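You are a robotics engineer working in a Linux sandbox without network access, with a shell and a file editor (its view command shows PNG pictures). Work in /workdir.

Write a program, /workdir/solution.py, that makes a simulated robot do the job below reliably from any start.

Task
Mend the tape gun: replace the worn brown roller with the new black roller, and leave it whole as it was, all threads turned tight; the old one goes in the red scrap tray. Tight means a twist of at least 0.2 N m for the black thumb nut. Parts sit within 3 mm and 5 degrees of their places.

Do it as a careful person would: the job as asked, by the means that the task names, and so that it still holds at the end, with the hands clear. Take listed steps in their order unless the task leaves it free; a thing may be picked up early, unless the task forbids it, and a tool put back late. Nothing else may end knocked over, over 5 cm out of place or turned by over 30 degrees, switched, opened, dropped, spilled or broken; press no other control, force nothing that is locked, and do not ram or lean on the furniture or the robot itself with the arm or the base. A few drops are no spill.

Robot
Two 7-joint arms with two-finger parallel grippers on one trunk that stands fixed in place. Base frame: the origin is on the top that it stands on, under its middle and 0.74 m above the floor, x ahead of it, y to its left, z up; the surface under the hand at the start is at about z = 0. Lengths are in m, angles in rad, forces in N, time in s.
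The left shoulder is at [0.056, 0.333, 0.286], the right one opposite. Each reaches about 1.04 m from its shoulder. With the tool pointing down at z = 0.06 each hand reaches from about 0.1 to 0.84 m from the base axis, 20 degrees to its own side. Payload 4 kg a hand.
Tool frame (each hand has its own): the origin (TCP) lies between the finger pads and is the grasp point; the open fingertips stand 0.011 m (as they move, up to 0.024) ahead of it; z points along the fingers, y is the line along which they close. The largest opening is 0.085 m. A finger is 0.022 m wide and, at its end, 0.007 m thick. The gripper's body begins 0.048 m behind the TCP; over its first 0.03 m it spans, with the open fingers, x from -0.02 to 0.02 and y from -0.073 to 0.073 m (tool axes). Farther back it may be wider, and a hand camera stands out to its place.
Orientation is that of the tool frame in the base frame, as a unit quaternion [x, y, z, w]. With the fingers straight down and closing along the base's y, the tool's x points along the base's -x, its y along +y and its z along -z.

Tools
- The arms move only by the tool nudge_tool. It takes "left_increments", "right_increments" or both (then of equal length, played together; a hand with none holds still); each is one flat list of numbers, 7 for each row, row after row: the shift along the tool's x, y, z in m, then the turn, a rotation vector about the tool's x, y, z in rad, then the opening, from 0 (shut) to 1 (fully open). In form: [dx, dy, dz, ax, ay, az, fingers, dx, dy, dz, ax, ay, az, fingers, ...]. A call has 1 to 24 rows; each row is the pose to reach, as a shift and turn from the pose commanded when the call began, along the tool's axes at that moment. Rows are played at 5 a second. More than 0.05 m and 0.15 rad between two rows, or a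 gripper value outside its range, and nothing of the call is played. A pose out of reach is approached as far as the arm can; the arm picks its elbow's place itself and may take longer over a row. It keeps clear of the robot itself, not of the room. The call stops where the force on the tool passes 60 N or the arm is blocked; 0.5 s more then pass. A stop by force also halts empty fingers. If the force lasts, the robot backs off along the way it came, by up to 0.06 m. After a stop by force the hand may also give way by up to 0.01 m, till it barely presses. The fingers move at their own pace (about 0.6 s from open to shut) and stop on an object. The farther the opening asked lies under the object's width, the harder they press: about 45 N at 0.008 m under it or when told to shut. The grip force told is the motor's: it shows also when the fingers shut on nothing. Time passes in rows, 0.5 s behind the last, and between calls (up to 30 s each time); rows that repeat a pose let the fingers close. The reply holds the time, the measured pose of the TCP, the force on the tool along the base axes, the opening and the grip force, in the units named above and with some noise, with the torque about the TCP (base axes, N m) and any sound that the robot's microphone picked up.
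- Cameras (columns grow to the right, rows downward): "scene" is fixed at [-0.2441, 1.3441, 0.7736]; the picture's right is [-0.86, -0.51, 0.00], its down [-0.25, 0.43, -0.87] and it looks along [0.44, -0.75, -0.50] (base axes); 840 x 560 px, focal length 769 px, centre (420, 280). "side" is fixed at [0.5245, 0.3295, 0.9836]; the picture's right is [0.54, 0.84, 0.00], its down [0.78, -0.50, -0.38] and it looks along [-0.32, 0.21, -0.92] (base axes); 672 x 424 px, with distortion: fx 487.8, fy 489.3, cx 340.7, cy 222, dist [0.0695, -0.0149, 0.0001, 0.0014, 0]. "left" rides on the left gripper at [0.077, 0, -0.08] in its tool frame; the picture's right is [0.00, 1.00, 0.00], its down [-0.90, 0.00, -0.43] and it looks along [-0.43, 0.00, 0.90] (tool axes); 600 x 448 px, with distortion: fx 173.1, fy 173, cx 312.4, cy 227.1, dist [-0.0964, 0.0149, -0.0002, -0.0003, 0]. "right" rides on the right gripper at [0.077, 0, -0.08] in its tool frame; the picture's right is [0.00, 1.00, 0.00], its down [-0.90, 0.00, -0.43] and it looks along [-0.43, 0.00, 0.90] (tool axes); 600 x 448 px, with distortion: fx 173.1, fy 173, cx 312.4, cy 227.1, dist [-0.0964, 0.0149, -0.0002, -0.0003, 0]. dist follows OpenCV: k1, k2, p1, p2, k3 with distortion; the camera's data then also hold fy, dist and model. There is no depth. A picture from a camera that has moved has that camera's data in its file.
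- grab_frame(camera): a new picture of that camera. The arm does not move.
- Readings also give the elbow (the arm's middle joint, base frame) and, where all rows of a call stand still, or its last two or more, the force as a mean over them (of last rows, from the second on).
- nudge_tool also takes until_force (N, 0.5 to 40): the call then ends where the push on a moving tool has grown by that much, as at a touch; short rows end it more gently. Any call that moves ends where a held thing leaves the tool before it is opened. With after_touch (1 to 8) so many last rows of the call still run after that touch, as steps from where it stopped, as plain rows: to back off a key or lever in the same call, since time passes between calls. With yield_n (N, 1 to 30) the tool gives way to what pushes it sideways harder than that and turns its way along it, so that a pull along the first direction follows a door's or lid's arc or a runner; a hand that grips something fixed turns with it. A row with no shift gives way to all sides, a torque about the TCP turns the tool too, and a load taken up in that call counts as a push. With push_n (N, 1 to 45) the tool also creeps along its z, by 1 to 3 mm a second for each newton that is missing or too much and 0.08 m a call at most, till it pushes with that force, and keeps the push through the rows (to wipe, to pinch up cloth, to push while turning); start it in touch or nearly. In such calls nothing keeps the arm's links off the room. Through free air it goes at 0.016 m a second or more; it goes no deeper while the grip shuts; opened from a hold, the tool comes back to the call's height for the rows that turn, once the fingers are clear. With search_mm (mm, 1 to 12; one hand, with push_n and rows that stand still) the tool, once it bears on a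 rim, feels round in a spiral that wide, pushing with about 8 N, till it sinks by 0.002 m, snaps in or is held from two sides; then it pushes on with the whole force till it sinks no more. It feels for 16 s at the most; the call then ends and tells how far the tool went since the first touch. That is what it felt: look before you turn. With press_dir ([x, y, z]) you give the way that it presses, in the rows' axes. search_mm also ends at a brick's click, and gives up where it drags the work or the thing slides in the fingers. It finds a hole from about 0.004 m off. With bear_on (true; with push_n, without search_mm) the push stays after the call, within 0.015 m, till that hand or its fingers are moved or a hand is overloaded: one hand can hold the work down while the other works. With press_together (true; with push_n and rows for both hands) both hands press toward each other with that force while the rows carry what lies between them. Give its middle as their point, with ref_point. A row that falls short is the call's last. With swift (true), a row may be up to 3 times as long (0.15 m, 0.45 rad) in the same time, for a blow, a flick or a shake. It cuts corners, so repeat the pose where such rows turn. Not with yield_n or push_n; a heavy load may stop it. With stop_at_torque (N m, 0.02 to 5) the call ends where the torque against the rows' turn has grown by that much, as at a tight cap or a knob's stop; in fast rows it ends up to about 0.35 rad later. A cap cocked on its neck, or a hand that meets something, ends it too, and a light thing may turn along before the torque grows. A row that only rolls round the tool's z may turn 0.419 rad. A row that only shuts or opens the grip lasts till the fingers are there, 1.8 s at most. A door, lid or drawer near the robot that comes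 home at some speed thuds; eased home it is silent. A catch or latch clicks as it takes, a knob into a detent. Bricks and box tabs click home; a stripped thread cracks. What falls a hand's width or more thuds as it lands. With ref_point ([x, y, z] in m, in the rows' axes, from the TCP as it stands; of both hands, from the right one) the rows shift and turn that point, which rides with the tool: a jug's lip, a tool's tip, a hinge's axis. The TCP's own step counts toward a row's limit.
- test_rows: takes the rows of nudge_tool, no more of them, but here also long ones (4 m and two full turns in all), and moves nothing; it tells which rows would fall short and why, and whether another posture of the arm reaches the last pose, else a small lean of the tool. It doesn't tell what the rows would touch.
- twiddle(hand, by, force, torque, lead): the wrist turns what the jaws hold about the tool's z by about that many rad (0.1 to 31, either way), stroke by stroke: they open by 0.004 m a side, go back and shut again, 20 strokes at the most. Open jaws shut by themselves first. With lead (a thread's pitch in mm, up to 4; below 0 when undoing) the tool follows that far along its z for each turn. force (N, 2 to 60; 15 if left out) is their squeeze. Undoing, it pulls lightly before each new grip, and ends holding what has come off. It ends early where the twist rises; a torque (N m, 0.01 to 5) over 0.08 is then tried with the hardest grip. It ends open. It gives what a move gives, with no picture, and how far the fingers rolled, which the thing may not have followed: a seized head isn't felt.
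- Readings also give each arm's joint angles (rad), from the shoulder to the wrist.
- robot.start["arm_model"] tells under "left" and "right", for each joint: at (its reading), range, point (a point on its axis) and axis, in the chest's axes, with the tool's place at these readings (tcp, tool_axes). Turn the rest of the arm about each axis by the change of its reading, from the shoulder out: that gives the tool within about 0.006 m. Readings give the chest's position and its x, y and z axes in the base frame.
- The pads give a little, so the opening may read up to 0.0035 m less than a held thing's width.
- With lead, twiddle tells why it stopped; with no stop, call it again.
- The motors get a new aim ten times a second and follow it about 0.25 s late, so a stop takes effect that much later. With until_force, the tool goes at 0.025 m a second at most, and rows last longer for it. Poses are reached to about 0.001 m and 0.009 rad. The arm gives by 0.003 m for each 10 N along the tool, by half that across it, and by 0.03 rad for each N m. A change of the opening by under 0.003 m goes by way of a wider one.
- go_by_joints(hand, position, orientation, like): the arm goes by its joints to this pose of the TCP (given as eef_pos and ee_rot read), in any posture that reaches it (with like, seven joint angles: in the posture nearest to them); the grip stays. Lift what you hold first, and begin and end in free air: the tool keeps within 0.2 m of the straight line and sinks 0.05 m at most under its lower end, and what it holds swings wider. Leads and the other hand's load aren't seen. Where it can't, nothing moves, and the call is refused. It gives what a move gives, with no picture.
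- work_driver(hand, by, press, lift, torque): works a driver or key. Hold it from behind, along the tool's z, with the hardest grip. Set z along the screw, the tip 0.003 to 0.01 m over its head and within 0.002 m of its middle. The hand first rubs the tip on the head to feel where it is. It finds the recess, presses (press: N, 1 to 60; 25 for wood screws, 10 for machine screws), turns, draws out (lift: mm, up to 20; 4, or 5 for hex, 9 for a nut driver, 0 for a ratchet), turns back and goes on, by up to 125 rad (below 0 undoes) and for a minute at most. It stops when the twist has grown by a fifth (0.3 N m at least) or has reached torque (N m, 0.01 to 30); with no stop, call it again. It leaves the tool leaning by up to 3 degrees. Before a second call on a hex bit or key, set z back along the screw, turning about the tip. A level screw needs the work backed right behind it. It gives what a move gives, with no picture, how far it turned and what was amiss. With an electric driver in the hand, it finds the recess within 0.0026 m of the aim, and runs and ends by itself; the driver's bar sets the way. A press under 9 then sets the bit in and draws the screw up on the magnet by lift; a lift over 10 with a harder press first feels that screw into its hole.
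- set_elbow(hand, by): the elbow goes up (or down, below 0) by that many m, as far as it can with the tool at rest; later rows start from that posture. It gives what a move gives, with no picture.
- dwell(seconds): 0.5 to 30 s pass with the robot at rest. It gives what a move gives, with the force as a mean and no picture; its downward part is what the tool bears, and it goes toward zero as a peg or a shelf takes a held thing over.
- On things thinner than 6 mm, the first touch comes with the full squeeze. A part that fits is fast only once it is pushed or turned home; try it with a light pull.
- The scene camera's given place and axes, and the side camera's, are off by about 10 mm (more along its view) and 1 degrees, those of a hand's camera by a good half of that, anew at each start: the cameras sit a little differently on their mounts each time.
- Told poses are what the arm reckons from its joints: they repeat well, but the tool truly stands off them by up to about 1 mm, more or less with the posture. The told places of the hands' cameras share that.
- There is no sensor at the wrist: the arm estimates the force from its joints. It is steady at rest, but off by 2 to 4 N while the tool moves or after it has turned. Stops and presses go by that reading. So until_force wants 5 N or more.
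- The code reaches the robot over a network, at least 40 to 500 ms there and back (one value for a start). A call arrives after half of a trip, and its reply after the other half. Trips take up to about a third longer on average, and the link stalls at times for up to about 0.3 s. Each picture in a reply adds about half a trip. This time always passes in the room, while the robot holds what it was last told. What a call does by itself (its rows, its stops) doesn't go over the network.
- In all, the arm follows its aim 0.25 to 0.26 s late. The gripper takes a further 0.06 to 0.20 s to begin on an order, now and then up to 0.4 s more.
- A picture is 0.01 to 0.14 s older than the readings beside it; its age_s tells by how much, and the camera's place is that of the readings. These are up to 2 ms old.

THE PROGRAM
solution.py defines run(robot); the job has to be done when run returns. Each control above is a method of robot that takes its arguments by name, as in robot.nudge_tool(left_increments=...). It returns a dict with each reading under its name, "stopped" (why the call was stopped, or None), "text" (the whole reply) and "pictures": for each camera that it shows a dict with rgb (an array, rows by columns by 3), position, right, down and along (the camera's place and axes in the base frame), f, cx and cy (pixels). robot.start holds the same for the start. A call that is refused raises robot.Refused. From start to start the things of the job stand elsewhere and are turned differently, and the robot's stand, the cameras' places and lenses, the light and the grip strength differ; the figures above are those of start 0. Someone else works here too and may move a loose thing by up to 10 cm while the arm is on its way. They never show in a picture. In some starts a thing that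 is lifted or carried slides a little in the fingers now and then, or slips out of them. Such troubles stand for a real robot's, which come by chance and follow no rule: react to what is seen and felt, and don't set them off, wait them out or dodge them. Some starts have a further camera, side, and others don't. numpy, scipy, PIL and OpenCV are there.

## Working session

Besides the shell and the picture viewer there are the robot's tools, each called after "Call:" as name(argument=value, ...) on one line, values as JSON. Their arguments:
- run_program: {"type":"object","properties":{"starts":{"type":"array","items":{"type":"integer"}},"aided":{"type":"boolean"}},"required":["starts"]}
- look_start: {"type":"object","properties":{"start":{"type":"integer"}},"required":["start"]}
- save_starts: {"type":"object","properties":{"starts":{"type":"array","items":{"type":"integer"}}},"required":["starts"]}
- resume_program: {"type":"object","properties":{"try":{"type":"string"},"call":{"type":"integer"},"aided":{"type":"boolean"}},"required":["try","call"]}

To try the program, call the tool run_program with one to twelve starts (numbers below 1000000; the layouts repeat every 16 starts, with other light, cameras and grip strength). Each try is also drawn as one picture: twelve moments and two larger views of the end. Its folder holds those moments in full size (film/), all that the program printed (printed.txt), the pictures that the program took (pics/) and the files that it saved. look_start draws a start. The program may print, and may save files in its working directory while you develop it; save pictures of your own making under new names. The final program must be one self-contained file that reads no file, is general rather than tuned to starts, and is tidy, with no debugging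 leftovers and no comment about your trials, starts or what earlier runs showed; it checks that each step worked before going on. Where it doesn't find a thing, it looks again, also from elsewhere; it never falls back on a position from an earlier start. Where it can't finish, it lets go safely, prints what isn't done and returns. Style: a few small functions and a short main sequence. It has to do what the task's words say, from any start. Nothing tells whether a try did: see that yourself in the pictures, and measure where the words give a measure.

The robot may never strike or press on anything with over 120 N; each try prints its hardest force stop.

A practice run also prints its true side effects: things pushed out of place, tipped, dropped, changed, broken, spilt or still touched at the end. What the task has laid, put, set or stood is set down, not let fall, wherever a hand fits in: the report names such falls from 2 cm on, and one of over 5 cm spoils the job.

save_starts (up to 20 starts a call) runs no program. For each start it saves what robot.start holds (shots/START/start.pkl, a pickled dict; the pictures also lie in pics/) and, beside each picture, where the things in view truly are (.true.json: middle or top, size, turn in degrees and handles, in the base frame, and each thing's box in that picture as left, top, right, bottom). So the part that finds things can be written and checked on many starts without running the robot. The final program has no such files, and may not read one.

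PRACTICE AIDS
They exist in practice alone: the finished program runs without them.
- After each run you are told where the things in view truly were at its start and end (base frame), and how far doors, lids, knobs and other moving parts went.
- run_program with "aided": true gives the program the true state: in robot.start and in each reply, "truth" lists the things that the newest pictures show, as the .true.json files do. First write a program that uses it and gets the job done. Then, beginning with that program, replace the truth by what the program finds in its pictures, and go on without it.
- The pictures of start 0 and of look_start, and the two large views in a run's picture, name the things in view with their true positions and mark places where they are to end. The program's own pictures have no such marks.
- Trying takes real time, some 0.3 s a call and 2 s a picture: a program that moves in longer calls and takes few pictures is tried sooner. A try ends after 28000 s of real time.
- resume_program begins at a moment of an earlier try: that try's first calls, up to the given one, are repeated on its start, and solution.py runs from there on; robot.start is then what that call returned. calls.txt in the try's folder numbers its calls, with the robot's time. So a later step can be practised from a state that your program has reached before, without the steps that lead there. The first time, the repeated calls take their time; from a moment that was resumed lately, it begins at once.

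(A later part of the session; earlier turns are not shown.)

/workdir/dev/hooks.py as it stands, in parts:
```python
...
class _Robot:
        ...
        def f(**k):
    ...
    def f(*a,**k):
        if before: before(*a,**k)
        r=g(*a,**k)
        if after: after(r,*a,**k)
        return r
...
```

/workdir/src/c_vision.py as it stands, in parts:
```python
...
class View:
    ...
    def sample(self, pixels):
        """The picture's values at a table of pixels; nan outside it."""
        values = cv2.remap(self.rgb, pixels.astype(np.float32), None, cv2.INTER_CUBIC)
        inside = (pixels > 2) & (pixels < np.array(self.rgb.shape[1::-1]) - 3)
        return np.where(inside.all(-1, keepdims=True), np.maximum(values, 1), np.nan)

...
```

```bash
cd /workdir && cat src/a_geometry.py src/b_things.py src/c_vision.py
```

```text
"""Mends the tape gun: takes off its thumb nuts, cover and guard, puts the worn roller in the scrap
tray, fits the new roller, puts everything back and tightens the nuts.

Things are found by their colour and measured by fitting the outline of a simple model to the
pictures of the hand's camera. Lengths are in m and angles in rad, unless said otherwise.
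"""
import copy
from functools import cached_property
from itertools import islice, pairwise, product
from operator import itemgetter

import cv2
import numpy as np
from scipy import ndimage
from scipy.optimize import least_squares
from scipy.spatial.transform import Rotation

MM, DEG = 0.001, np.pi / 180
inv, norm, first = np.linalg.inv, np.linalg.norm, itemgetter(0)


class Trouble(Exception):
    """A step did not go as expected; it is begun again from what is seen then."""


# ---------------------------------------------------------------- poses (4 x 4 matrices)

def pose(x=0.0, y=0.0, z=0.0, rx=0.0, ry=0.0, rz=0.0):
    T = np.eye(4)
    T[:3, 3] = x, y, z
    T[:3, :3] = cv2.Rodrigues(np.array([rx, ry, rz], float))[0]
    return T


def parts_of(T):
    """The shift and the rotation vector of a pose."""
    return np.r_[T[:3, 3], Rotation.from_matrix(T[:3, :3]).as_rotvec()]


def apply(T, points):
    return np.asarray(points) @ T[:3, :3].T + T[:3, 3]


def raised(T, height):
    return pose(z=height) @ T


def heading_of(T):
    return np.arctan2(T[1, 0], T[0, 0])


def upright(T):
    return T[2, 2] > 0.9


def wrap(angle):
    return (angle + np.pi) % (2 * np.pi) - np.pi


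def nearby(T, limit):
    """The pose shifted about the bench by up to limit, the least shift first."""
    steps = np.arange(-limit, limit + MM, 10 * MM)
    return (pose(x, y) @ T for x, y in sorted(((x, y) for x in steps for y in steps), key=norm))


# ---------------------------------------------------------------- shapes

class Prism:
    """A convex prism of one colour: an anticlockwise outline between two heights, in mm."""

    def __init__(self, outline, low, high, colour=None):
        xy = np.array(outline, float) * MM
        n = len(xy)
        i, j = np.arange(n), (np.arange(n) + 1) % n
        out = (xy[j] - xy) @ [[0, -1], [1, 0]]
        out /= norm(out, axis=1)[:, None]
        self.colour = colour
        self.corners = np.r_[np.c_[xy, [low * MM] * n], np.c_[xy, [high * MM] * n]]
        self.normals = np.r_[np.c_[out, np.zeros(n)], [[0, 0, -1], [0, 0, 1]]]
        self.offsets = np.r_[(out * xy).sum(1), -low * MM, high * MM]
        # Each edge: its two corners, then the faces to its left and right.
        self.edges = np.r_[np.c_[i, j, i, [n] * n], np.c_[i + n, j + n, [n + 1] * n, i],
                           np.c_[j, j + n, i, j]]

    def shifted(self, shift):
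        twin = copy.copy(self)
        twin.corners, twin.offsets = self.corners + shift, self.offsets + self.normals @ shift
        return twin

    def silhouette(self, eye):
        """Points along the outline as seen from eye, and the outward directions there."""
        facing = self.normals @ eye > self.offsets
        edges = self.edges[facing[self.edges[:, 2]] != facing[self.edges[:, 3]]]
        a, b = self.corners[edges[:, 0]], self.corners[edges[:, 1]]
        out = np.cross(b - a, eye - a) * np.where(facing[edges[:, 2]], 1, -1)[:, None]
        counts = np.ceil(norm(b - a, axis=1) / (2.5 * MM)).astype(int)
        k = np.repeat(np.arange(len(edges)), counts)
        along = np.concatenate([(np.arange(c) + 0.5) / c for c in counts])[:, None]
        return a[k] + (b - a)[k] * along, (out / norm(out, axis=1)[:, None])[k]

    def crossing(self, eye, points, margin=0.0):
        """Where each ray from eye through a point enters (the point is at 1); inf if it misses."""
        room = self.offsets + margin * (self.normals[:, 2] == 0) - self.normals @ eye
        rate = (points - eye) @ self.normals.T + 1e-12
        enter = np.where(rate < 0, room / rate, 0).max(1)
        leave = np.where(rate > 0, room / rate, np.inf).min(1)
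        return np.where(enter < leave, enter, np.inf)


def disc(x, y, radius, sides=24):
    angles = np.arange(sides) * 2 * np.pi / sides
    return np.c_[np.cos(angles), np.sin(angles)] * radius / np.cos(np.pi / sides) + [x, y]


def box(x0, x1, y0, y1):
    return [(x0, y0), (x1, y0), (x1, y1), (x0, y1)]


# ---------------------------------------------------------------- the things of the job

PERCH = 59 * MM  # about how high a thing lies that has fallen onto the gun


class Thing:
    """A rigid thing and where it was last seen. Its first prism bears its main colour."""

    def __init__(self, name, shape, symmetry=1):
        self.name, self.shape, self.colour, self.pose = name, shape, shape[0].colour, None
        self.symmetry = symmetry  # it looks the same in so many turns about its z

    def corners(self):
        return np.concatenate([prism.corners for prism in self.shape])

    def contains(self, points, margin):
        local = apply(inv(self.pose), points)
        return np.any([(local @ p.normals.T < p.offsets + margin).all(1) for p in self.shape], 0)

    def resting(self, T, floor=0.0):
        return raised(T, floor - apply(T, self.corners())[:, 2].min())

    def attitudes(self):
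        return [np.eye(4)]


class Part(Thing):
    """A part of the gun. In mm: its seat in the gun's frame, the height of the pins it goes over,
    the point where it is gripped, its width there, the fingers' opening to take it, and the length
    of its thread. Unless turn says otherwise, the fingers close along its y."""

    def __init__(self, name, shape, seat, pins, grip, width, opening, thread=0, turn=0,
                 symmetry=1, sides=()):
        super().__init__(name, shape, symmetry)
        self.seat, self.rise = pose(*np.multiply(seat, MM)), (pins - seat[2]) * MM
        self.grip, self.width, self.opening = np.multiply(grip, MM), width * MM, opening * MM
        self.thread, self.turn = thread * MM, turn
        self.sides = sides  # the directions in its frame that point down when it has fallen over
        self.mounted = None  # its pose in the gun's frame while it is on the gun

    @property
    def height(self):
        return self.mounted[2, 3] - self.seat[2, 3]

    def attitudes(self):
        """The ways in which it can rest: on the bench, upright first, or on top of the gun."""
        turns = [Rotation.align_vectors([0, 0, -1], side)[0].as_rotvec() for side in self.sides]
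        return [np.eye(4), *(self.resting(pose(0, 0, 0, *turn)) for turn in turns), pose(z=PERCH)]


def tape_gun():
    """The bare gun. Its frame: on the bench between the two studs, x toward the tape roll."""
    plate = [(-48.0, 17.5), (-48.0, -17.5), (-14.0, -57.5), (116.9, -48.4), (159.8, -12.9),
             (159.8, 44.7), (94.6, 74.3), (-14.0, 57.5)]
    handle = [(45, -47), (63, -131), (95, -124), (77, -40)]
    pins = [Prism(disc(*at, 8), 4, top, 'steel')
            for *at, top in ((0, 42, 4, 71), (0, -42, 4, 71), (-26, -2, 3, 60))]
    return Thing('tape gun', [Prism(plate, 0, 4, 'orange'), Prism(handle, 0, 34, 'dark'), *pins,
                              Prism(disc(102.1, 14.2, 53.5), 4, 50.4, 'tan'),
                              Prism(disc(102.1, 14.2, 37.1, 48), 50.5, 50.6, 'orange')])


def thumb_nut(y):
    shape = [Prism(disc(0, 0, 12.9), 3.3, 12.9, 'black'), Prism(disc(0, 0, 7, 8), 0, 3.3, 'dark')]
    return Part('thumb nut', shape, seat=(0, y, 59), pins=71.5, grip=(0, 0, 8.5), width=24,
                opening=35, thread=5.7, symmetry=8, sides=[(1, 0, 0)])


def side_cover():
    shape = [Prism(box(-40, 18, -56, 56), 0, 4, 'orange'), Prism(box(-4, 4, -20, 20), 4, 16, 'orange')]
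    shape += [Prism(disc(x, y, 3.7, 12), 4.1, 4.2, 'hole') for x, y in ((0, 42), (0, -42), (-26, -2))]
    return Part('side cover', shape, seat=(0, 0, 55), pins=71.5, grip=(0, 0, 13), width=8,
                opening=19, turn=90 * DEG)


def blue_guard():
    flap = [(-41, 61.3), (-6.5, 44.5), (-5, 47.5), (-39.5, 64.3)]
    walls = box(-2, 2, -40, 40), disc(0, 42, 8.3), disc(0, -42, 8.3), flap
    shape = [Prism(wall, 0, 51, 'blue') for wall in walls] + [Prism(box(-18, 2, -22, 18), 47, 51, 'blue')]
    return Part('blue guard', shape, seat=(0, 0, 4), pins=71.5, grip=(-17, -2, 46), width=40,
                opening=48, sides=[(1, 0, 0), (-0.95, -0.3, 0.04)])


def roller(name, colour):
    shape = [Prism(disc(0, 0, 13.85), 0, 46, colour), Prism(disc(0, 0, 6.5), 46.1, 46.2, 'white')]
    return Part(name, shape, seat=(-26, -2, 4), pins=60, grip=(0, 0, 32), width=28,
                opening=39, symmetry=24, sides=[(1, 0, 0)])


def scrap_tray():
    half = np.array([(64, -44), (64, 44), (59, 49), (-59, 49)])
    return Thing('red scrap tray', [Prism(np.r_[half, -half], 0, 22, 'red')], 2)


def gripper(tool, width, spare=1):
    """The hand's own fingers and body, with some mm to spare."""
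    gap = width / MM / 2
    tip = 25 - 13 * (gap / 42.5) ** 2.5
    links = ((gap - spare / 2, gap + 7 + 2 * spare, -16, tip), (gap + 4, gap + 24, -20, tip - 18),
             (min(gap, 16) - 1, gap + 45, -48, -16))
    fingers = [Prism(box(-11 - spare, 11 + spare, *span), low, high, 'dark')
               for inner, outer, low, high in links for span in ((inner, outer), (-outer, -inner))]
    hand = Thing('hand', [*fingers, Prism(box(-22, 22, -75, 75), -80, -46, 'dark')])
    hand.pose = tool
    return hand


# ---------------------------------------------------------------- seeing

# Weights of red, green and blue under which a colour stands out from its surroundings.
CONTRAST = {'orange': (1, -1, 0), 'red': (0.5, -1, 0), 'hole': (-1, 1, 0), 'blue': (-0.5, -0.5, 1),
            'black': (-0.5, -0.5, 0), 'brown': (-1.5, 0.5, 0), 'white': (0.3, 0.3, 0.4)}
# Ranges of hue (degrees), saturation and brightness, once the bench is scaled to BENCH_RGB.
COLOURS = {'bench': (15, 65, 0.13, 0.40, 105, 999), 'brown': (15, 65, 0.25, 0.55, 45, 150),
           'tan': (28, 60, 0.55, 1, 60, 999), 'orange': (6, 28, 0.5, 1, 45, 999),
           'red': (-20, 6, 0.45, 1, 45, 999), 'green': (95, 170, 0.35, 1, 35, 999),
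           'blue': (-135, -30, 0.22, 1, 35, 999), 'black': (-180, 180, 0, 0.5, 0, 85)}
GROUNDS = 'bench', 'brown', 'red', 'green', 'orange'  # what a thing can stand on; shade looks brown
BENCH_RGB = np.array([200, 182, 150])
CELL, CORNER = 2 * MM, np.array([-0.1, -1.1])
BENCH = np.pad(np.moveaxis(np.mgrid[:500, :1100], 0, -1) * CELL + CORNER, ((0, 0), (0, 0), (0, 1)))
SEEN, SURE = 0.55, 0.77  # the share of its outline that a thing must show where expected, and elsewhere
BLEED = 0.5  # pixels by which all of a thing's edges may show too far in or out
FLAT = (10 * MM, 10 * MM, 0, 0, 0, 10 * DEG)  # how a thing that stands on the bench may be off
ON_PINS = (0.2 * MM, 0.2 * MM, 5 * MM, 0, 0, 0)  # and one that is on its pins


class View:
    """A picture and its camera. A hand's camera shares that hand's mount correction."""

    def __init__(self, picture, mount=np.eye(4), blinds=()):
        self.lens, self.mount, self.blinds = picture, mount, list(blinds)
        self.told = np.eye(4)
        self.told[:3] = np.transpose([picture[key] for key in ('right', 'down', 'along', 'position')])
        self.rgb = cv2.GaussianBlur(picture['rgb'].astype(np.float32), (0, 0), 0.6)
        rgb = self.sample(self.pixels(BENCH[75:350:6, 250:950:6])).reshape(-1, 3)
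        rgb = rgb[rgb.min(1) > 35]
        warmth = rgb[:, 0] / rgb[:, 2]
        if len(rgb) > 20:
            self.rgb *= BENCH_RGB / np.median(rgb[warmth >= np.median(warmth)], 0)

    @property
    def eye(self):
        return (self.told @ self.mount)[:3, 3]

    def pixels(self, points):
        lens = self.lens
        k1, k2, p1, p2, k3 = lens.get('dist', np.zeros(5))
        local = apply(inv(self.told @ self.mount), points)
        x, y = np.moveaxis(np.clip(local[..., :2] / np.maximum(local[..., 2:], MM), -2.6, 2.6), -1, 0)
        r = x * x + y * y
        gain = np.maximum(1 + r * (k1 + r * (k2 + r * k3)), 0.7)
        u = x * gain + 2 * p1 * x * y + p2 * (r + 2 * x * x)
        v = y * gain + 2 * p2 * x * y + p1 * (r + 2 * y * y)
        return np.stack([lens['f'] * u + lens['cx'], lens.get('fy', lens['f']) * v + lens['cy']], -1)

    def sample(self, pixels):
        """The picture's values at a table of pixels; nan outside it."""
        values = cv2.remap(self.rgb, pixels.astype(np.float32), None, cv2.INTER_CUBIC)
        inside = (pixels > 2) & (pixels < np.array(self.rgb.shape[1::-1]) - 3)
        return np.where(inside.all(-1, keepdims=True), np.maximum(values, 1), np.nan)

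    def colours(self, points):
        """For each colour, at which of a table of points the picture shows it."""
        rgb = self.sample(self.pixels(points))
        hue, saturation, value = np.moveaxis(cv2.cvtColor(rgb, cv2.COLOR_RGB2HSV), -1, 0)
        hue = (hue + 180) % 360 - 180
        masks = {name: (h0 <= hue) & (hue < h1) & (s0 <= saturation) & (saturation <= s1)
                 & (v0 <= value) & (value < v1) for name, (h0, h1, s0, s1, v0, v1) in COLOURS.items()}
        black = masks['black'] | (value < 30)
        return {**masks, 'black': black, 'dark': black, 'any': value > 0}

    @cached_property
    def map(self):
        """The picture's colours, cast onto the cells of the bench."""
        return self.colours(BENCH)

    def cells(self, points):
        """The cells of the bench that lie behind these points."""
        eye = self.eye
        behind = eye[:2] + (points[:, :2] - eye[:2]) * eye[2] / np.maximum(eye[2] - points[:, 2:], 0.01)
        return np.round((behind - CORNER) / CELL).astype(np.int32)

    def paint(self, prisms):
        """Draws prisms, each with its pose and its shade, onto the cells of the bench."""
        canvas = np.zeros(BENCH.shape[:2], np.uint8)
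        for prism, T, shade in prisms:
            hull = cv2.convexHull(self.cells(apply(T, prism.corners))[:, ::-1].copy())
            cv2.fillConvexPoly(canvas, hull, int(shade))
        return canvas

    def cover(self, things):
        """The cells of the bench that these things hide."""
        return self.paint((prism, thing.pose, 1) for thing in things for prism in thing.shape) > 0


def at_cells(values, points):
    cells = np.clip((points[:, :2] - CORNER) / CELL, 0, np.array(values.shape) - 1).astype(int)
    return values[cells[:, 0], cells[:, 1]]


def grown(mask, cells):
    return cv2.dilate(np.uint8(mask), np.ones((2 * cells + 1,) * 2)) > 0


def broad(mask, cells):
    """The mask without its narrow parts."""
    return grown(~grown(~mask, cells), cells)


def distance_from(mask):
    return ndimage.distance_transform_edt(~mask) * CELL


def overlap(mask, stencil):
    """How many cells of the mask the stencil covers, for each shift of the stencil."""
    return cv2.filter2D(np.float32(mask), -1, np.float32(stencil), borderType=cv2.BORDER_CONSTANT)


def candidates(view, thing, others, rest=np.eye(4)):
    """Poses, resting as given, in which the thing would explain a patch of its colour; with scores."""
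    hidden = view.paint((prism, other.pose, 1) for other in others + view.blinds for prism in other.shape
                        if prism.colour == thing.colour or other.pose[2, 3] + prism.corners[-1, 2] > 0.03)
    seen = view.map['any'] & ~grown(hidden, 2)
    clutter = seen & ~np.any([view.map[colour] for colour in GROUNDS if colour != thing.colour], 0)
    patches, _ = ndimage.label(grown(view.map[thing.colour] & seen, 1))
    corners = apply(rest, thing.corners())
    middle, span = (corners.min(0) + corners.max(0)) / 2, norm(np.ptp(corners, axis=0)) / CELL
    layers = sorted(thing.shape, key=lambda prism: apply(rest, prism.corners)[:, 2].max())
    shades = {colour: shade for shade, colour in enumerate({prism.colour for prism in layers}, 1)}
    for label, window in enumerate(ndimage.find_objects(patches), 1):
        cells = np.argwhere(patches[window] == label) + [window[0].start, window[1].start]
        if not 0.05 < len(cells) / span ** 2 < 3:
            continue
        behind = np.r_[cells.mean(0) * CELL + CORNER, 0]
        centre = behind + (view.eye - behind) * middle[2] / view.eye[2]
        near = tuple(slice(max(int(cell - span), 0), int(cell + span)) for cell in cells.mean(0))
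        scored = []
        for turn in np.arange(0, 360 / (thing.symmetry if upright(rest) else 1), 15) * DEG:
            T = pose(*centre, rz=turn) @ pose(*-middle) @ rest
            drawn = view.paint((prism, T, shades[prism.colour]) for prism in layers)[near]
            alike = sum(overlap(view.map[colour][near] & seen[near], drawn == shade)
                        for colour, shade in shades.items() if colour in view.map)
            shown = np.maximum(overlap(seen[near], drawn > 0), 0.7 * np.count_nonzero(drawn))
            score = alike / (1 + shown + overlap(clutter[near], grown(drawn, 5) & (drawn == 0)))
            shift = np.unravel_index(score.argmax(), score.shape) - np.array(score.shape) // 2
            scored.append((score.max(), pose(*shift * CELL * (1 - middle[2] / view.eye[2])) @ T))
        yield from (found for found in sorted(scored, key=first)[-2:] if found[0] > 0.45)


def floor_under(view, thing, T):
    """The height that a thing stands at: that of the bench, or of a tray's floor or the gun's plate."""
    corners = apply(T, thing.corners())
    around = view.colours((corners * 1.8 - corners.mean(0) * 0.8)[None] * [1, 1, 0])
    higher = sum(around[colour].sum() for colour in ('red', 'green', 'orange') if colour != thing.colour)
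    return 4 * MM if higher > around['bench'].sum() else 0.0


def visible_outline(view, thing, T, others):
    """The points of the outline that should show as edges, their outward ways and their contrasts."""
    eye = apply(inv(T), view.eye)
    outlines = [(prism, *prism.silhouette(eye)) for prism in thing.shape if prism.colour in CONTRAST]
    owners = np.array([prism for prism, points, _ in outlines for _ in points])
    points, out = (np.concatenate([outline[i] for outline in outlines]) for i in (1, 2))
    depth, backdrop = np.full(len(points), np.inf), np.full(len(points), None)
    for shape, U in [(thing.shape, T), *((other.shape, other.pose) for other in others + view.blinds)]:
        for prism in shape:
            enter = prism.crossing(apply(inv(U), view.eye), apply(inv(U) @ T, points), 1.5 * MM)
            nearer = (enter < depth) & (owners != prism)
            depth[nearer], backdrop[nearer] = enter[nearer], prism.colour
    keep = (depth > 0.99) & (backdrop != [prism.colour for prism in owners])
    return points[keep], out[keep], np.array([CONTRAST[prism.colour] for prism in owners])[keep]


def match_edges(view, thing, T, others, reach):
    """Outline points, the way across the outline, and the edge found within reach pixels (or nan)."""
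    points, out, contrast = visible_outline(view, thing, T, others)
    if not len(points):
        return points, np.zeros((0, 2)), np.zeros((0, 2))
    along = np.cross(out, points - apply(inv(T), view.eye))
    at = view.pixels(apply(T, points))
    across = (view.pixels(apply(T, points + along * MM)) - at) @ [[0, 1], [-1, 0]]
    across /= norm(across, axis=1)[:, None] + 1e-12
    steps = np.arange(-reach - 1, reach + 1.01, 0.125)
    rgb = view.sample(at[:, None] + across[:, None] * steps[:, None])
    level = (rgb * contrast[:, None]).sum(2)
    shown = rgb.max((1, 2)) > 70  # neither outside the picture nor lost in the dark
    fall = (level[:, :-16] - level[:, 16:])[shown]
    best = fall.argmax(1)
    sharp = (fall.max(1) > 15) & (best > 0) & (best < fall.shape[1] - 1)
    offset = np.where(sharp, steps[best + 8], np.nan)
    return points[shown], across[shown], at[shown] + across[shown] * offset[:, None]


def fit(views, thing, T, others, spread=FLAT, frame=None, mount_spread=(0,) * 6, reaches=(6, 3, 2)):
    """Moves the pose T, within about spread along the frame's axes, till the outline lies on the
    pictures' edges. Returns the share of the outline that does, and the pose."""
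    frame = pose(*T[:3, 3]) if frame is None else frame
    spread, mount = np.r_[spread, mount_spread, BLEED], views[0].mount
    told, free = mount.copy(), np.zeros(np.count_nonzero(spread))

    def moved(values):
        change = np.zeros(len(spread))
        change[spread > 0] = values * spread[spread > 0]
        mount[:] = told @ pose(*change[6:12])
        return frame @ pose(*change[:6]) @ inv(frame) @ T

    def misses(values):
        U = moved(values)
        off = [((view.pixels(apply(U, points)) - edge) * across).sum(1)
               for view, (points, across, edge) in zip(views, matches)]
        return np.nan_to_num(np.concatenate(off) + BLEED * values[-1], nan=9)

    def costs(values):
        off = misses(values) * 5 / reach
        return np.r_[np.sign(off) * np.sqrt(np.log1p(off ** 2)), 1.5 * values]

    for reach in reaches:
        matches = [match_edges(view, thing, moved(free), others, reach) for view in views]
        free = least_squares(costs, free, max_nfev=25).x
    off = misses(free)
    return np.sum(abs(off) < 1.0) / max(len(off), 8), moved(free)


def track(views, thing, T, others, reaches=(6, 3, 2)):
    """Fits a thing that rests near T. Returns the share of its outline that is seen, and its pose."""
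    spread = np.multiply(FLAT, [1] * 5 + [thing.symmetry <= 2 or not upright(T)])
    if T[2, 3] - thing.resting(T)[2, 3] > PERCH / 2:
        spread[2:5] = np.multiply((8 * MM, 6 * DEG, 6 * DEG), len(views) > 1)
    elif isinstance(thing, Part):
        T = thing.resting(T, floor_under(views[-1], thing, T))
    return fit(views, thing, T, others, spread, reaches=reaches)
```

```bash
cd /workdir && cat dev/t28.py; cat dev/t10.py; cat dev/t27.py; cat dev/hooks.py; ls runs | tail -40
```

```text
src=open('dev/t27.py').read(); exec(src[:src.index("if __name__!='y'")])
import random; random.seed(0)
V=V[::2]+[v for v in V[1::2] if v[0][-2:] in ('75','77','91','93')]
plate=np.array([(-48,17.5),(-48,-21.5),(-14,-57.5),(97,-49.8),(147,-25),(159.8,-7),(159.8,38),(147,57),(94.6,74.3),(-14,57.5)])
hub=np.array([102.1,14.2,37.1,50.5])
def models(plate,hub):
    b=Bench(R); b.gun.shape[0]=Prism(plate,0,4,'orange'); b.gun.shape[-1]=Prism(disc(*hub[:3],48),hub[3],hub[3]+0.1,'orange'); b.gun.shape[-2]=Prism(disc(*hub[:2],53.5),4,hub[3]-0.1,'tan')
    return b.gun,b.whole_gun()
X=[]
for d,vs,T in V:
    F=[f for f in pickle.load(open(d+'/fits.pkl','rb')) if f['name']=='tape gun' and not f['calib'] and f['share']>0.6 and f['others'] and f['spread'][2]==0 and 25<f['pic']<200]
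    F=random.sample([f for f in F if f['tool'][2,3]>0.1],8)+random.sample(F,5)
    for f in F:
        v=viewof(d,f)
        if np.allclose(v.told,f['told'],atol=1e-3) and np.allclose(f['mount'],vs[0].mount): v.mount=vs[0].mount; X.append([v,f['T'],[mk(*o) for o in f['others']]])
print(len(V),len(X))
for it in range(4):
    G,W=models(plate,hub); obs=[]; sh=[]
    b=Bench(R)
    for d,vs,T in V:
        s,T=fit(vs,W,T,[],FLAT,mount_spread=[5*MM]*3+[0.6*DEG]*3,reaches=(4,2)); b.note(b.gun,T); sh.append(s)
        obs+=[(v,T,*match_edges(v,G,T,b.others(b.gun),3)) for v in vs]
    s2=[]
    for v,T,o in X:
        s,T=fit([v],G,T,o); obs.append((v,T,*match_edges(v,G,T,o,3))); s2.append(s)
    A=[];B=[]
    n=len(plate)
    for v,T,p,a,e in obs:
        ok=~np.isnan(e[:,0]); p,a,e=p[ok],a[ok],e[ok]
        u=v.pixels(apply(T,p)); r=((e-u)*a).sum(1)
        J=np.stack([((v.pixels(apply(T,p+dx*MM))-u)*a).sum(1) for dx in np.eye(3)],1)
        for q,j,rr in zip(p/MM,J,r):
            row=np.zeros(2*n+4)
            if q[2]>40: row[2*n:]=j[0],j[1],j[:2]@(q[:2]-hub[:2])/hub[2],j[2]
            else:
                E=np.roll(plate,-1,0)-plate; t=np.clip(((q[:2]-plate)*E).sum(1)/(E*E).sum(1),0,1); k=norm(plate+E*t[:,None]-q[:2],axis=1).argmin()
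                row[2*k:2*k+2]=j[:2]*(1-t[k]); k2=(k+1)%n; row[2*k2:2*k2+2]=j[:2]*t[k]
            A.append(row); B.append(rr)
    A,B=np.array(A),np.array(B); x=np.zeros(A.shape[1])
    for _ in range(8):
        w=1/(1+((A@x-B)/0.5)**2); x=np.linalg.solve((A*w[:,None]).T@A+0.1*np.eye(len(x)),(A*w[:,None]).T@B)
    print(it,np.mean(sh).round(3),np.mean(s2).round(3),np.min(s2).round(2),np.median(abs(B)).round(3),np.median(abs(A@x-B)).round(3))
    plate=plate+x[:2*n].reshape(-1,2); hub=hub+x[2*n:]; print(np.round(plate,1).tolist(),hub.round(1),flush=True)
exec(open('dev/common.py').read())
import os
O={'tape gun':('orange tape gun',(56.1,-29.1,36)),'thumb nut':('black thumb nut',(0,0,6.5)),'side cover':('orange side cover',(-11,0,8)),'blue guard':('blue guard',(-16.1,6.5,25.2)),'worn roller':('worn brown roller',(0,0,23)),'new roller':('new black roller',(0,0,23))}
def make(n,T=None):
    t={'tape gun':tape_gun,'thumb nut':lambda:thumb_nut(42),'side cover':side_cover,'blue guard':blue_guard,'worn roller':lambda:roller(n,'brown'),'new roller':lambda:roller(n,'black'),'red scrap tray':scrap_tray}[n](); t.pose=T; return t
def cases(pat,sel):
    for d in sorted(glob.glob(pat)):
        if not os.path.exists(d+'/fits.pkl'): continue
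        done=set(); P=sorted((f for f in glob.glob(d+'/pics/*.png') if '/000_' not in f),key=lambda f:int(f.split('/')[-1].split('_')[0]))
        for f in pickle.load(open(d+'/fits.pkl','rb')):
            p=P[f['pic']-1:f['pic']]
            if p and f['name'] in O and sel(f) and (f['pic'],f['name']) not in done:
                done.add((f['pic'],f['name']))
                n,o=O[f['name']]; ts=[t for t in f['truth'] if t['name']==n]
                if ts:
                    f['true']=np.array(min(ts,key=lambda t:norm(apply(f['T'],np.array(o)*MM)-t['centre']))['centre']); f['o']=np.array(o)*MM; f['run']=d[5:]
                    v=View(load(p[0]),f['mount'].copy(),[gripper(f['tool'],f['width'])])
                    if np.allclose(v.told,f['told'],atol=1e-3): yield f,v
if __name__=='__main__':
  src=open('src/c_vision.py').read()
  C=list(cases('runs/02[13]_start*',lambda f:f['spread'][1]==0 and f['share']>0.55))
  for g in (1,1.6,2.2):
    exec(src.replace("    best = fall.argmax(1)\n",f"    lin=((rgb**{g})*contrast[:,None]).sum(2); best=(lin[:,:-16]-lin[:,16:])[shown].argmax(1)\n"))
    R={}
    for f,v in C:
        th=make(f['name']); T0=f['T'].copy(); T0[:3,3]+=f['true']-apply(T0,f['o'])
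        s,T=fit([v],th,T0,[make(*o) for o in f['others']],np.array([MM,0,1.5*MM,0,3*DEG,0])*2,f['tool']@pose(z=PAD),reaches=(4,2,2))
        R.setdefault(f['name'],[]).append([*((apply(T,f['o'])-f['true'])@f['tool'][:3,:3])[[0,2]]/MM,s])
    for k,v in R.items(): print(g,k,len(v),np.round(np.mean(v,0),2),np.round(np.std(v,0),2))
__name__='x'; exec(open('dev/show.py').read())
import os
class R: start=pickle.load(open('shots/0/start.pkl','rb'))
V=[]
for d in sorted(glob.glob('runs/02[678]_start*')):
    if not os.path.exists(d+'/fits.pkl'): continue
    F=[f for f in pickle.load(open(d+'/fits.pkl','rb')) if f['calib'] and f['pic']<20]
    vs=[viewof(d,dict(f,mount=F[-1]['mount'])) for f in F]
    if all(np.allclose(v.told,f['told'],atol=1e-3) for v,f in zip(vs,F)):
        for v in vs: v.mount=vs[0].mount
        V.append((d,vs,F[-1]['T']))
if __name__!='y':
  # average picture of the plate's plane, from the views in which a point is not hidden
  g=np.moveaxis(np.mgrid[-70:180:0.25,-140:90:0.25],0,-1); P=np.pad(g,((0,0),(0,0),(0,1)),constant_values=2)*MM
  W=Bench(R).whole_gun(); acc=np.zeros((*g.shape[:2],3)); n=np.zeros(g.shape[:2])
  Q=P[::4,::4]
  for d,vs,T in V:
    for v in vs:
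        hid=np.zeros(Q.shape[:2],bool).ravel()
        for sh,U in ((W.shape[1:],T),(v.blinds[0].shape,v.blinds[0].pose)):
            for p in sh: hid|=p.crossing(apply(inv(U),v.eye),apply(inv(U)@T,Q.reshape(-1,3)),MM)<0.99
        ok=~cv2.resize(np.uint8(hid.reshape(Q.shape[:2])),g.shape[1::-1],interpolation=0).astype(bool)
        s=v.sample(v.pixels(apply(T,P))); ok&=~np.isnan(s[...,0]); acc[ok]+=s[ok]; n+=ok
  im=np.uint8(np.clip(acc/np.maximum(n,1)[...,None],0,255)); np.save('/tmp/plate.npy',im)
  c=(W.shape[0].corners[:len(W.shape[0].corners)//2,:2]/MM-[-70,-140])*4
  cv2.polylines(im,[np.int32(np.round(c[:,::-1]))],True,(0,255,0),1)
  Image.fromarray(im).save('v/a.png'); print(len(V))


# ======== dev hooks
import time as _t, traceback as _tb, pickle as _pk
_T0=_t.time(); _LOG=open('log.txt','w'); _S=dict(t=0,n=0,truth=[],b=None,pic=0)
def log(*a): print(f"[{_S['n']} {_S['t']:.0f}s]",*a,file=_LOG,flush=True)
_print=print
def print(*a,**k):
    if 'file' not in k: log('!!',*a)
    _print(*a,**k)
_OFF={'tape gun':('orange tape gun',(56.1,-29.1,36)),'thumb nut':('black thumb nut',(0,0,6.5)),'side cover':('orange side cover',(-11,0,8)),'blue guard':('blue guard',(-16.1,6.5,25.2)),'worn roller':('worn brown roller',(0,0,23)),'new roller':('new black roller',(0,0,23)),'red scrap tray':('red scrap tray',(0,0,11))}
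def _f(v,d=1): return '('+' '.join(f'{x:.{d}f}' for x in np.ravel(v))+')'
def _err(th,T=None):
    T=th.pose if T is None else T
    if T is None: return 'None'
    n,o=_OFF[th.name]; c=apply(T,np.array(o)*MM); ts=[t for t in _S['truth'] if t['name']==n and 'centre' in t]
    s=f"{_f(T[:3,3]/MM)} {heading_of(T)/DEG:.1f}d tilt {np.degrees(np.arccos(min(1,T[2,2]))):.1f}"
    if ts:
        t=min(ts,key=lambda t:norm(c-t['centre'])); s+=f" err {_f((c-t['centre'])/MM)} true {t['yaw']:.0f}d {t['tilt']}"
    return s
def _rel(nut):
    n=min((t for t in _S['truth'] if t['name']=='black thumb nut'),key=lambda t:norm(nut.pose[:3,3]-t['centre']),default=None)
    g=[t for t in _S['truth'] if t['name']=='orange tape gun']
    return f"rel {(n['yaw']-g[0]['yaw']+180)%360-180:.0f}" if n and g else ''
class _Robot:
    def __init__(s,r): s.r=r; s.start=r.start; s.Refused=r.Refused; _S['truth']=r.start.get('truth',[])
    def __getattr__(s,name):
        def f(**k):
            r=getattr(s.r,name)(**k); _S['n']+=1; _S['t']=r.get('t',_S['t'])
            if r.get('truth'):
                for t in r['truth']:
                    old=[norm(np.subtract(o['centre'],t['centre'])) for o in _S['truth'] if o['name']==t['name'] and 'centre' in o and 'centre' in t]
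                    h=_S['b'] and _S['b'].hand; held=h and h.part and _OFF[h.part.name][0]==t['name']
                    if old and min(old)>0.005 and not held: log('   MOVED',t['name'],t['centre'],t['yaw'],t['tilt'],f'by {min(old)*1000:.0f}')
                _S['truth']=r['truth']
            if name=='grab_frame': _S['pic']+=1
            if name=='test_rows' and 'short' in r['text']: log('   test',r['text'][:130])
            if name=='nudge_tool':
                side='left' if 'left_increments' in k else 'right'; o={a:b for a,b in k.items() if 'incr' not in a and a!='press_dir'}
                extra=[l[:170] for l in r['text'].split('\n') if not l.startswith(('left_','right_','left joints','right joints','chest','t:')) and 'as much as was asked' not in l and ('stops so far' not in l or l!=_S.get('so'))]
                _S['so']=([l for l in r['text'].split('\n') if 'stops so far' in l]+[0])[0]
                if r['stopped'] or extra or 'push_n' in k: log('   call',o,_f(np.array(r[side+'_eef_pos'])/MM),'F',r[side+'_contact_force'],'T',r[side+'_wrist_torque'][2],'w',r[side+'_width'],r[side+'_gripper_force'],'STOP' if r['stopped'] else '',extra or '')
            return r
        return f
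def _wrap(owner,name,before=None,after=None):
    g=owner[name] if isinstance(owner,dict) else getattr(owner,name)
    def f(*a,**k):
        if before: before(*a,**k)
        r=g(*a,**k)
        if after: after(r,*a,**k)
        return r
    f.__name__=name
    owner.__setitem__(name,f) if isinstance(owner,dict) else setattr(owner,name,f)
_FITS=[]
def _afterfit(r,views,th,T,others,spread=FLAT,*a,**k):
    log(f"  p{_S['pic']} fit",th.name,''.join(c for c,s in zip('xyzabc',spread) if s),f'{r[0]:.2f}',_err(th,r[1]),'mount '+_f(parts_of(views[0].mount)/([MM]*3+[DEG]*3),2) if 'mount_spread' in k else '')
    v=views[-1]; _FITS.append(dict(pic=_S['pic'],name=th.name,share=r[0],T=r[1],T0=T,spread=spread,told=v.told,mount=v.mount.copy(),others=[(o.name,o.pose) for o in others],truth=_S['truth'],width=_S['b'].hand.reading('width'),tool=_S['b'].hand.pose,calib='mount_spread' in k))
_wrap(globals(),'fit',after=_afterfit)
_wrap(globals(),'attempt',before=lambda b,s,*t:(_S.update(b=b),log('STEP',s.__name__,*[x.name for x in t],f'rt {_t.time()-_T0:.0f}')),after=lambda *a:_pk.dump(_FITS,open('fits.pkl','wb')))
_wrap(globals(),'carry',after=lambda r,b,p,g,l:log('  CARRY',p.name,len(g),'goals ->',None if r is None else _err(p)+f" h {heading_of(b.hand.pose)/DEG:.0f} lean {np.degrees(np.arcsin(b.hand.pose[2,0])):.0f}"))
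_wrap(Bench,'use',before=lambda b,h:h is b.hand or log(' USE',h.side,_err(b.gun)))
for _n in ('take','feed','slide_home'):
    _wrap(globals(),_n,after=lambda r,b,*a,n=_n:log(' ',n.upper(),r if isinstance(r,(bool,np.bool_)) else '',_err(b.hand.part),'tool',_f(b.hand.pose[:3,3]/MM),f"h {heading_of(b.hand.pose)/DEG:.0f} lean {np.degrees(np.arcsin(b.hand.pose[2,0])):.0f} w {b.hand.reading('width')} g {b.hand.reading('gripper_force')}"))
_wrap(globals(),'slide_gun',before=lambda b,g:log(' SLIDE',_f((g-b.gun.pose)[:2,3]/MM)))
_wrap(globals(),'wrench',after=lambda r,b,n,*a,**k:log('  WRENCH',a,r,_err(n)))
def _afterplay(r,h,steps,**k):
    if len(steps)==2 and steps[0][1]==0: log('  PRESS',f"{h.pose[2,3]/MM:.1f}",h.push(),h.reading('wrist_torque')[2],*[_rel(n) for n in _S['b'].nuts if n.pose is not None and norm((n.pose-h.pose)[:2,3])<0.02])
_wrap(Hand,'play',after=_afterplay)
_SEARCH=[]
def _aftersearch(r,b,views,th):
    if not isinstance(th,Part): return
    enc=lambda v:dict({k:x for k,x in v.lens.items() if k!='rgb'},png=cv2.imencode('.png',v.lens['rgb'])[1],mount=v.mount.copy(),tool=v.blinds[0].pose)
    if sum(s['name']==th.name and s['lost']==_S.get('lost') for s in _SEARCH)<6:
        _SEARCH.append(dict(name=th.name,index=b.parts.index(th),lost=_S.get('lost'),pic=_S['pic'],views=[enc(v) for v in views],width=b.hand.reading('width'),found=th.pose,gun=b.gun.pose,parts=[(p.pose,p.mounted) for p in b.parts],truth=_S['truth'],where=_S.get('where')))
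        _pk.dump(_SEARCH,open('search.pkl','wb'))
_wrap(Bench,'search',after=_aftersearch)
_wrap(Hand,'play',before=lambda h,*a,**k:h.part and _S.update(lost=_S['n'],where=h.part.pose))
_run=run
def run(robot):
    try: _run(_Robot(robot)); log('END',f'rt {_t.time()-_T0:.0f}')
    except BaseException: log(_tb.format_exc()); _pk.dump(_FITS,open('fits.pkl','wb')); raise
023_start44
023_start47
024_start22
025_start22
026_start28
026_start38
026_start48
026_start49
026_start50
026_start51
026_start52
026_start54
026_start55
026_start56
026_start58
026_start60
027_start65
027_start66
027_start67
027_start68
027_start69
027_start71
027_start73
027_start74
027_start75
027_start77
027_start78
027_start79
028_start67
028_start80
028_start81
028_start82
028_start83
028_start86
028_start88
028_start89
028_start90
028_start91
028_start92
028_start93
```

```bash
cd /workdir && python - <<'E'
s=open('dev/t28.py').read()
s=s.replace("F=random.sample([f for f in F if f['tool'][2,3]>0.1],8)+random.sample(F,5)","H=[f for f in F if f['tool'][2,3]>0.1]\n    F=random.sample(H,min(8,len(H)))+random.sample(F,min(5,len(F)))")
open('dev/t28.py','w').write(s)
E
time timeout 560 python dev/t28.py
```

```text
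21 265
0 0.954 0.979 0.8 0.25 0.191
[[-48.1, 17.0], [-47.9, -20.7], [-13.5, -57.7], [96.8, -49.5], [148.0, -24.2], [159.4, -8.3], [159.5, 39.6], [145.7, 57.2], [92.3, 73.9], [-14.0, 57.5]] [102.1  14.2  37.   50.4]
1 0.957 0.992 0.83 0.25 0.193
[[-48.1, 17.0], [-48.0, -20.5], [-13.4, -57.8], [96.9, -49.5], [148.3, -23.9], [159.2, -8.5], [159.3, 40.6], [145.0, 57.3], [91.8, 73.8], [-14.1, 57.6]] [102.1  14.2  37.   50.4]
2 0.958 0.993 0.83 0.125 0.186
[[-48.1, 17.1], [-48.0, -20.4], [-13.4, -57.7], [96.9, -49.5], [148.4, -23.9], [159.2, -8.5], [159.2, 41.0], [144.6, 57.3], [91.7, 73.8], [-14.1, 57.6]] [102.1  14.1  37.   50.5]
3 0.958 0.993 0.82 0.125 0.171
[[-48.2, 17.1], [-48.0, -20.3], [-13.4, -57.7], [96.9, -49.5], [148.4, -23.9], [159.2, -8.5], [159.1, 41.1], [144.4, 57.4], [91.6, 73.8], [-14.0, 57.6]] [102.1  14.1  37.   50.5]
real	1m19.997s
user	1m36.094s
sys	0m1.387s
```

```bash
cd /workdir && cat dev/t13.py; cat dev/show.py; cat dev/common.py; cat dev/lg.sh; cat dev/build.sh
```

```text
# replay the saved part searches with the current code
exec(open('dev/common.py').read())
h=open('dev/hooks.py').read(); _S={}; exec(h[h.index('_OFF='):h.index('class _Robot')])
class R: start=pickle.load(open('shots/0/start.pkl','rb'))
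def setup(s):
    b=Bench(R); b.gun.pose=s['gun']
    for p,(T,m) in zip(b.parts,s['parts']): p.pose,p.mounted=T,m
    th=b.parts[s['index']]; th.pose=None; _S['truth']=s['truth']
    views=[View(dict(v,rgb=cv2.imdecode(v['png'],1)),v['mount'],[gripper(v['tool'],s['width'])]) for v in s['views']]
    return b,th,views
import functools
@functools.cache
def headroom(d):
    # from the survey pictures of that run: the first three high pictures after the first nut came off
    P=sorted((f for f in glob.glob(d+'/pics/*.png') if '/000_' not in f),key=lambda f:int(f.split('/')[-1].split('_')[0]))
    s=pickle.load(open(d+'/search.pkl','rb'))[0]; b=Bench(R); b.note(b.gun,s['gun'])
    hi=[p for p in P[20:] if json.load(open(p[:-3]+'json'))['position'][2]>0.38][:3]
    b.overviews=lambda places:[handview(p,0.025,s['views'][0]['mount']) for p in hi]
    b.survey(); return b.headroom
if __name__=='__main__':
  for d in sorted(glob.glob(sys.argv[1])):
    for i,s in enumerate(pickle.load(open(d+'/search.pkl','rb'))):
        b,th,views=setup(s); b.headroom=headroom(d); ok=b.search(views,th)
        ts=[t for t in s['truth'] if t['name']==_OFF[th.name][0]]
        print(d[5:],i,s['pic'],th.name,_err(th) if ok else ('-',[(t['centre'],t['tilt']) for t in ts]))
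# usage: show.py cols run:pic ...   overlays of all fits made on that picture
exec(open('dev/common.py').read())
MK={'tape gun':tape_gun,'thumb nut':lambda:thumb_nut(0),'side cover':side_cover,'blue guard':blue_guard,'worn roller':lambda:roller('worn roller','brown'),'new roller':lambda:roller('new roller','black'),'red scrap tray':scrap_tray}
def mk(n,T=None): t=MK[n](); t.pose=T; return t
def pics(d): return sorted((f for f in glob.glob(d+'/pics/*.png') if '/000_' not in f),key=lambda f:int(f.split('/')[-1].split('_')[0]))
def viewof(d,f):
    return View(load(pics(d)[f['pic']-1]),f['mount'].copy(),[gripper(f['tool'],f['width'])])
if __name__=='__main__':
    ims=[]; import os; full=os.environ.get('FULL')
    for a in sys.argv[2:]:
        r,ps=a.split(':'); n,s=r.split('_'); d=f'runs/{int(n):03d}_start{s}'; F=pickle.load(open(d+'/fits.pkl','rb'))
        for p in ps.split(','):
            fs=[f for f in F if f['pic']==int(p)]
            v=viewof(d,fs[-1]) if fs else View(load(pics(d)[int(p)-1]))
            it=[(mk(f['name']),f['T'],[mk(*o) for o in f['others']]) for f in {f['name']:f for f in sorted(fs,key=lambda f:f['share'])}.values()]
            im=cv2.resize(draw(v,it,1,(0,0,999,999)),(600,448)) if full else draw(v,it,3,(210,150,410,310)).copy()
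            cv2.putText(im,f'{r}:{p}',(3,14),0,0.5,(255,255,0)); ims.append(im)
    grid(ims,int(sys.argv[1]),'v/a.png')
import sys,glob,pickle,json,time; sys.path.insert(0,'dev')
from util import load, Image
for _f in sorted(glob.glob('src/*.py')): exec(compile(open(_f).read(),_f,'exec'))
GP=np.load('dev/gunposes.npy')
def truths(i):
    d={}
    for f in glob.glob(f'shots/{i}/pics/*.true.json'):
        j=json.load(open(f)); j=j if isinstance(j,list) else j.get('things',j)
        for t in j:
            if 'centre' in t: d[t['name']]=t
    return d
PAL={'bench':(230,210,170),'brown':(120,80,30),'tan':(200,160,0),'orange':(255,110,0),'red':(220,0,60),'green':(0,170,0),'blue':(0,0,255),'black':(0,0,0)}
def labelmap(v):
    im=np.full(BENCH.shape,255,np.uint8); im[v.map['any']]=(170,190,200)
    for k,c in PAL.items(): im[v.map[k]]=c
    return im
def draw(v,items,sc=3,crop=(170,90,470,330)):
    im=cv2.resize(v.lens['rgb'],None,fx=sc,fy=sc,interpolation=cv2.INTER_CUBIC)
    for thing,T,others in items:
        p,a,e=match_edges(v,thing,T,others,2)
        for u in v.pixels(apply(T,p)): cv2.circle(im,tuple(np.clip((u+0.5)*sc,-9,9999).astype(int)),1,(0,255,0),-1)
        for u in e[~np.isnan(e[:,0])]: cv2.circle(im,tuple(np.clip((u+0.5)*sc,-9,9999).astype(int)),0,(255,255,255),-1)
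    return im[crop[1]*sc:crop[3]*sc,crop[0]*sc:crop[2]*sc]
def grid(ims,cols,out):
    ims=list(ims); ims+=[ims[0]*0]*(-len(ims)%cols)
    Image.fromarray(np.vstack([np.hstack(ims[k:k+cols]) for k in range(0,len(ims),cols)])).save(out)
CAM = np.eye(4); CAM[:3] = np.transpose([[0,1,0],[-0.9020,0,-0.4317],[-0.4317,0,0.9020],[0.0774,0,-0.0797]])
def handview(p,w=0.085,mount=None):
    v=View(load(p) if isinstance(p,str) else p,np.eye(4) if mount is None else mount); v.blinds=[gripper(v.told@inv(CAM),w)]; return v
# usage: lg.sh run_start from to  : compact log
n=$(printf %03d ${1%_*}); sed -n "/$2/,/$3/p" runs/${n}_start${1#*_}/log.txt | grep -v "fit tape gun xyc [01].[09]\|MOVED \(new\|blue\|orange side\|black\|worn\).*by [0-9]$" | sed -E 's/\([-0-9. ]*\) (-?[0-9.]+d)/\1/; s/tilt 0.0 //; s/ +/ /g' | cut -c1-${W:-170}
cd /workdir; if [ "$1" = final ]; then cat src/*.py > solution.py; else cat src/*.py dev/hooks.py $@ > solution.py; fi; python -c "exec(open('/workdir/solution.py').read().replace(\"open('log.txt','w')\",'None'))" && wc -l solution.py
python dev/undef.py
```

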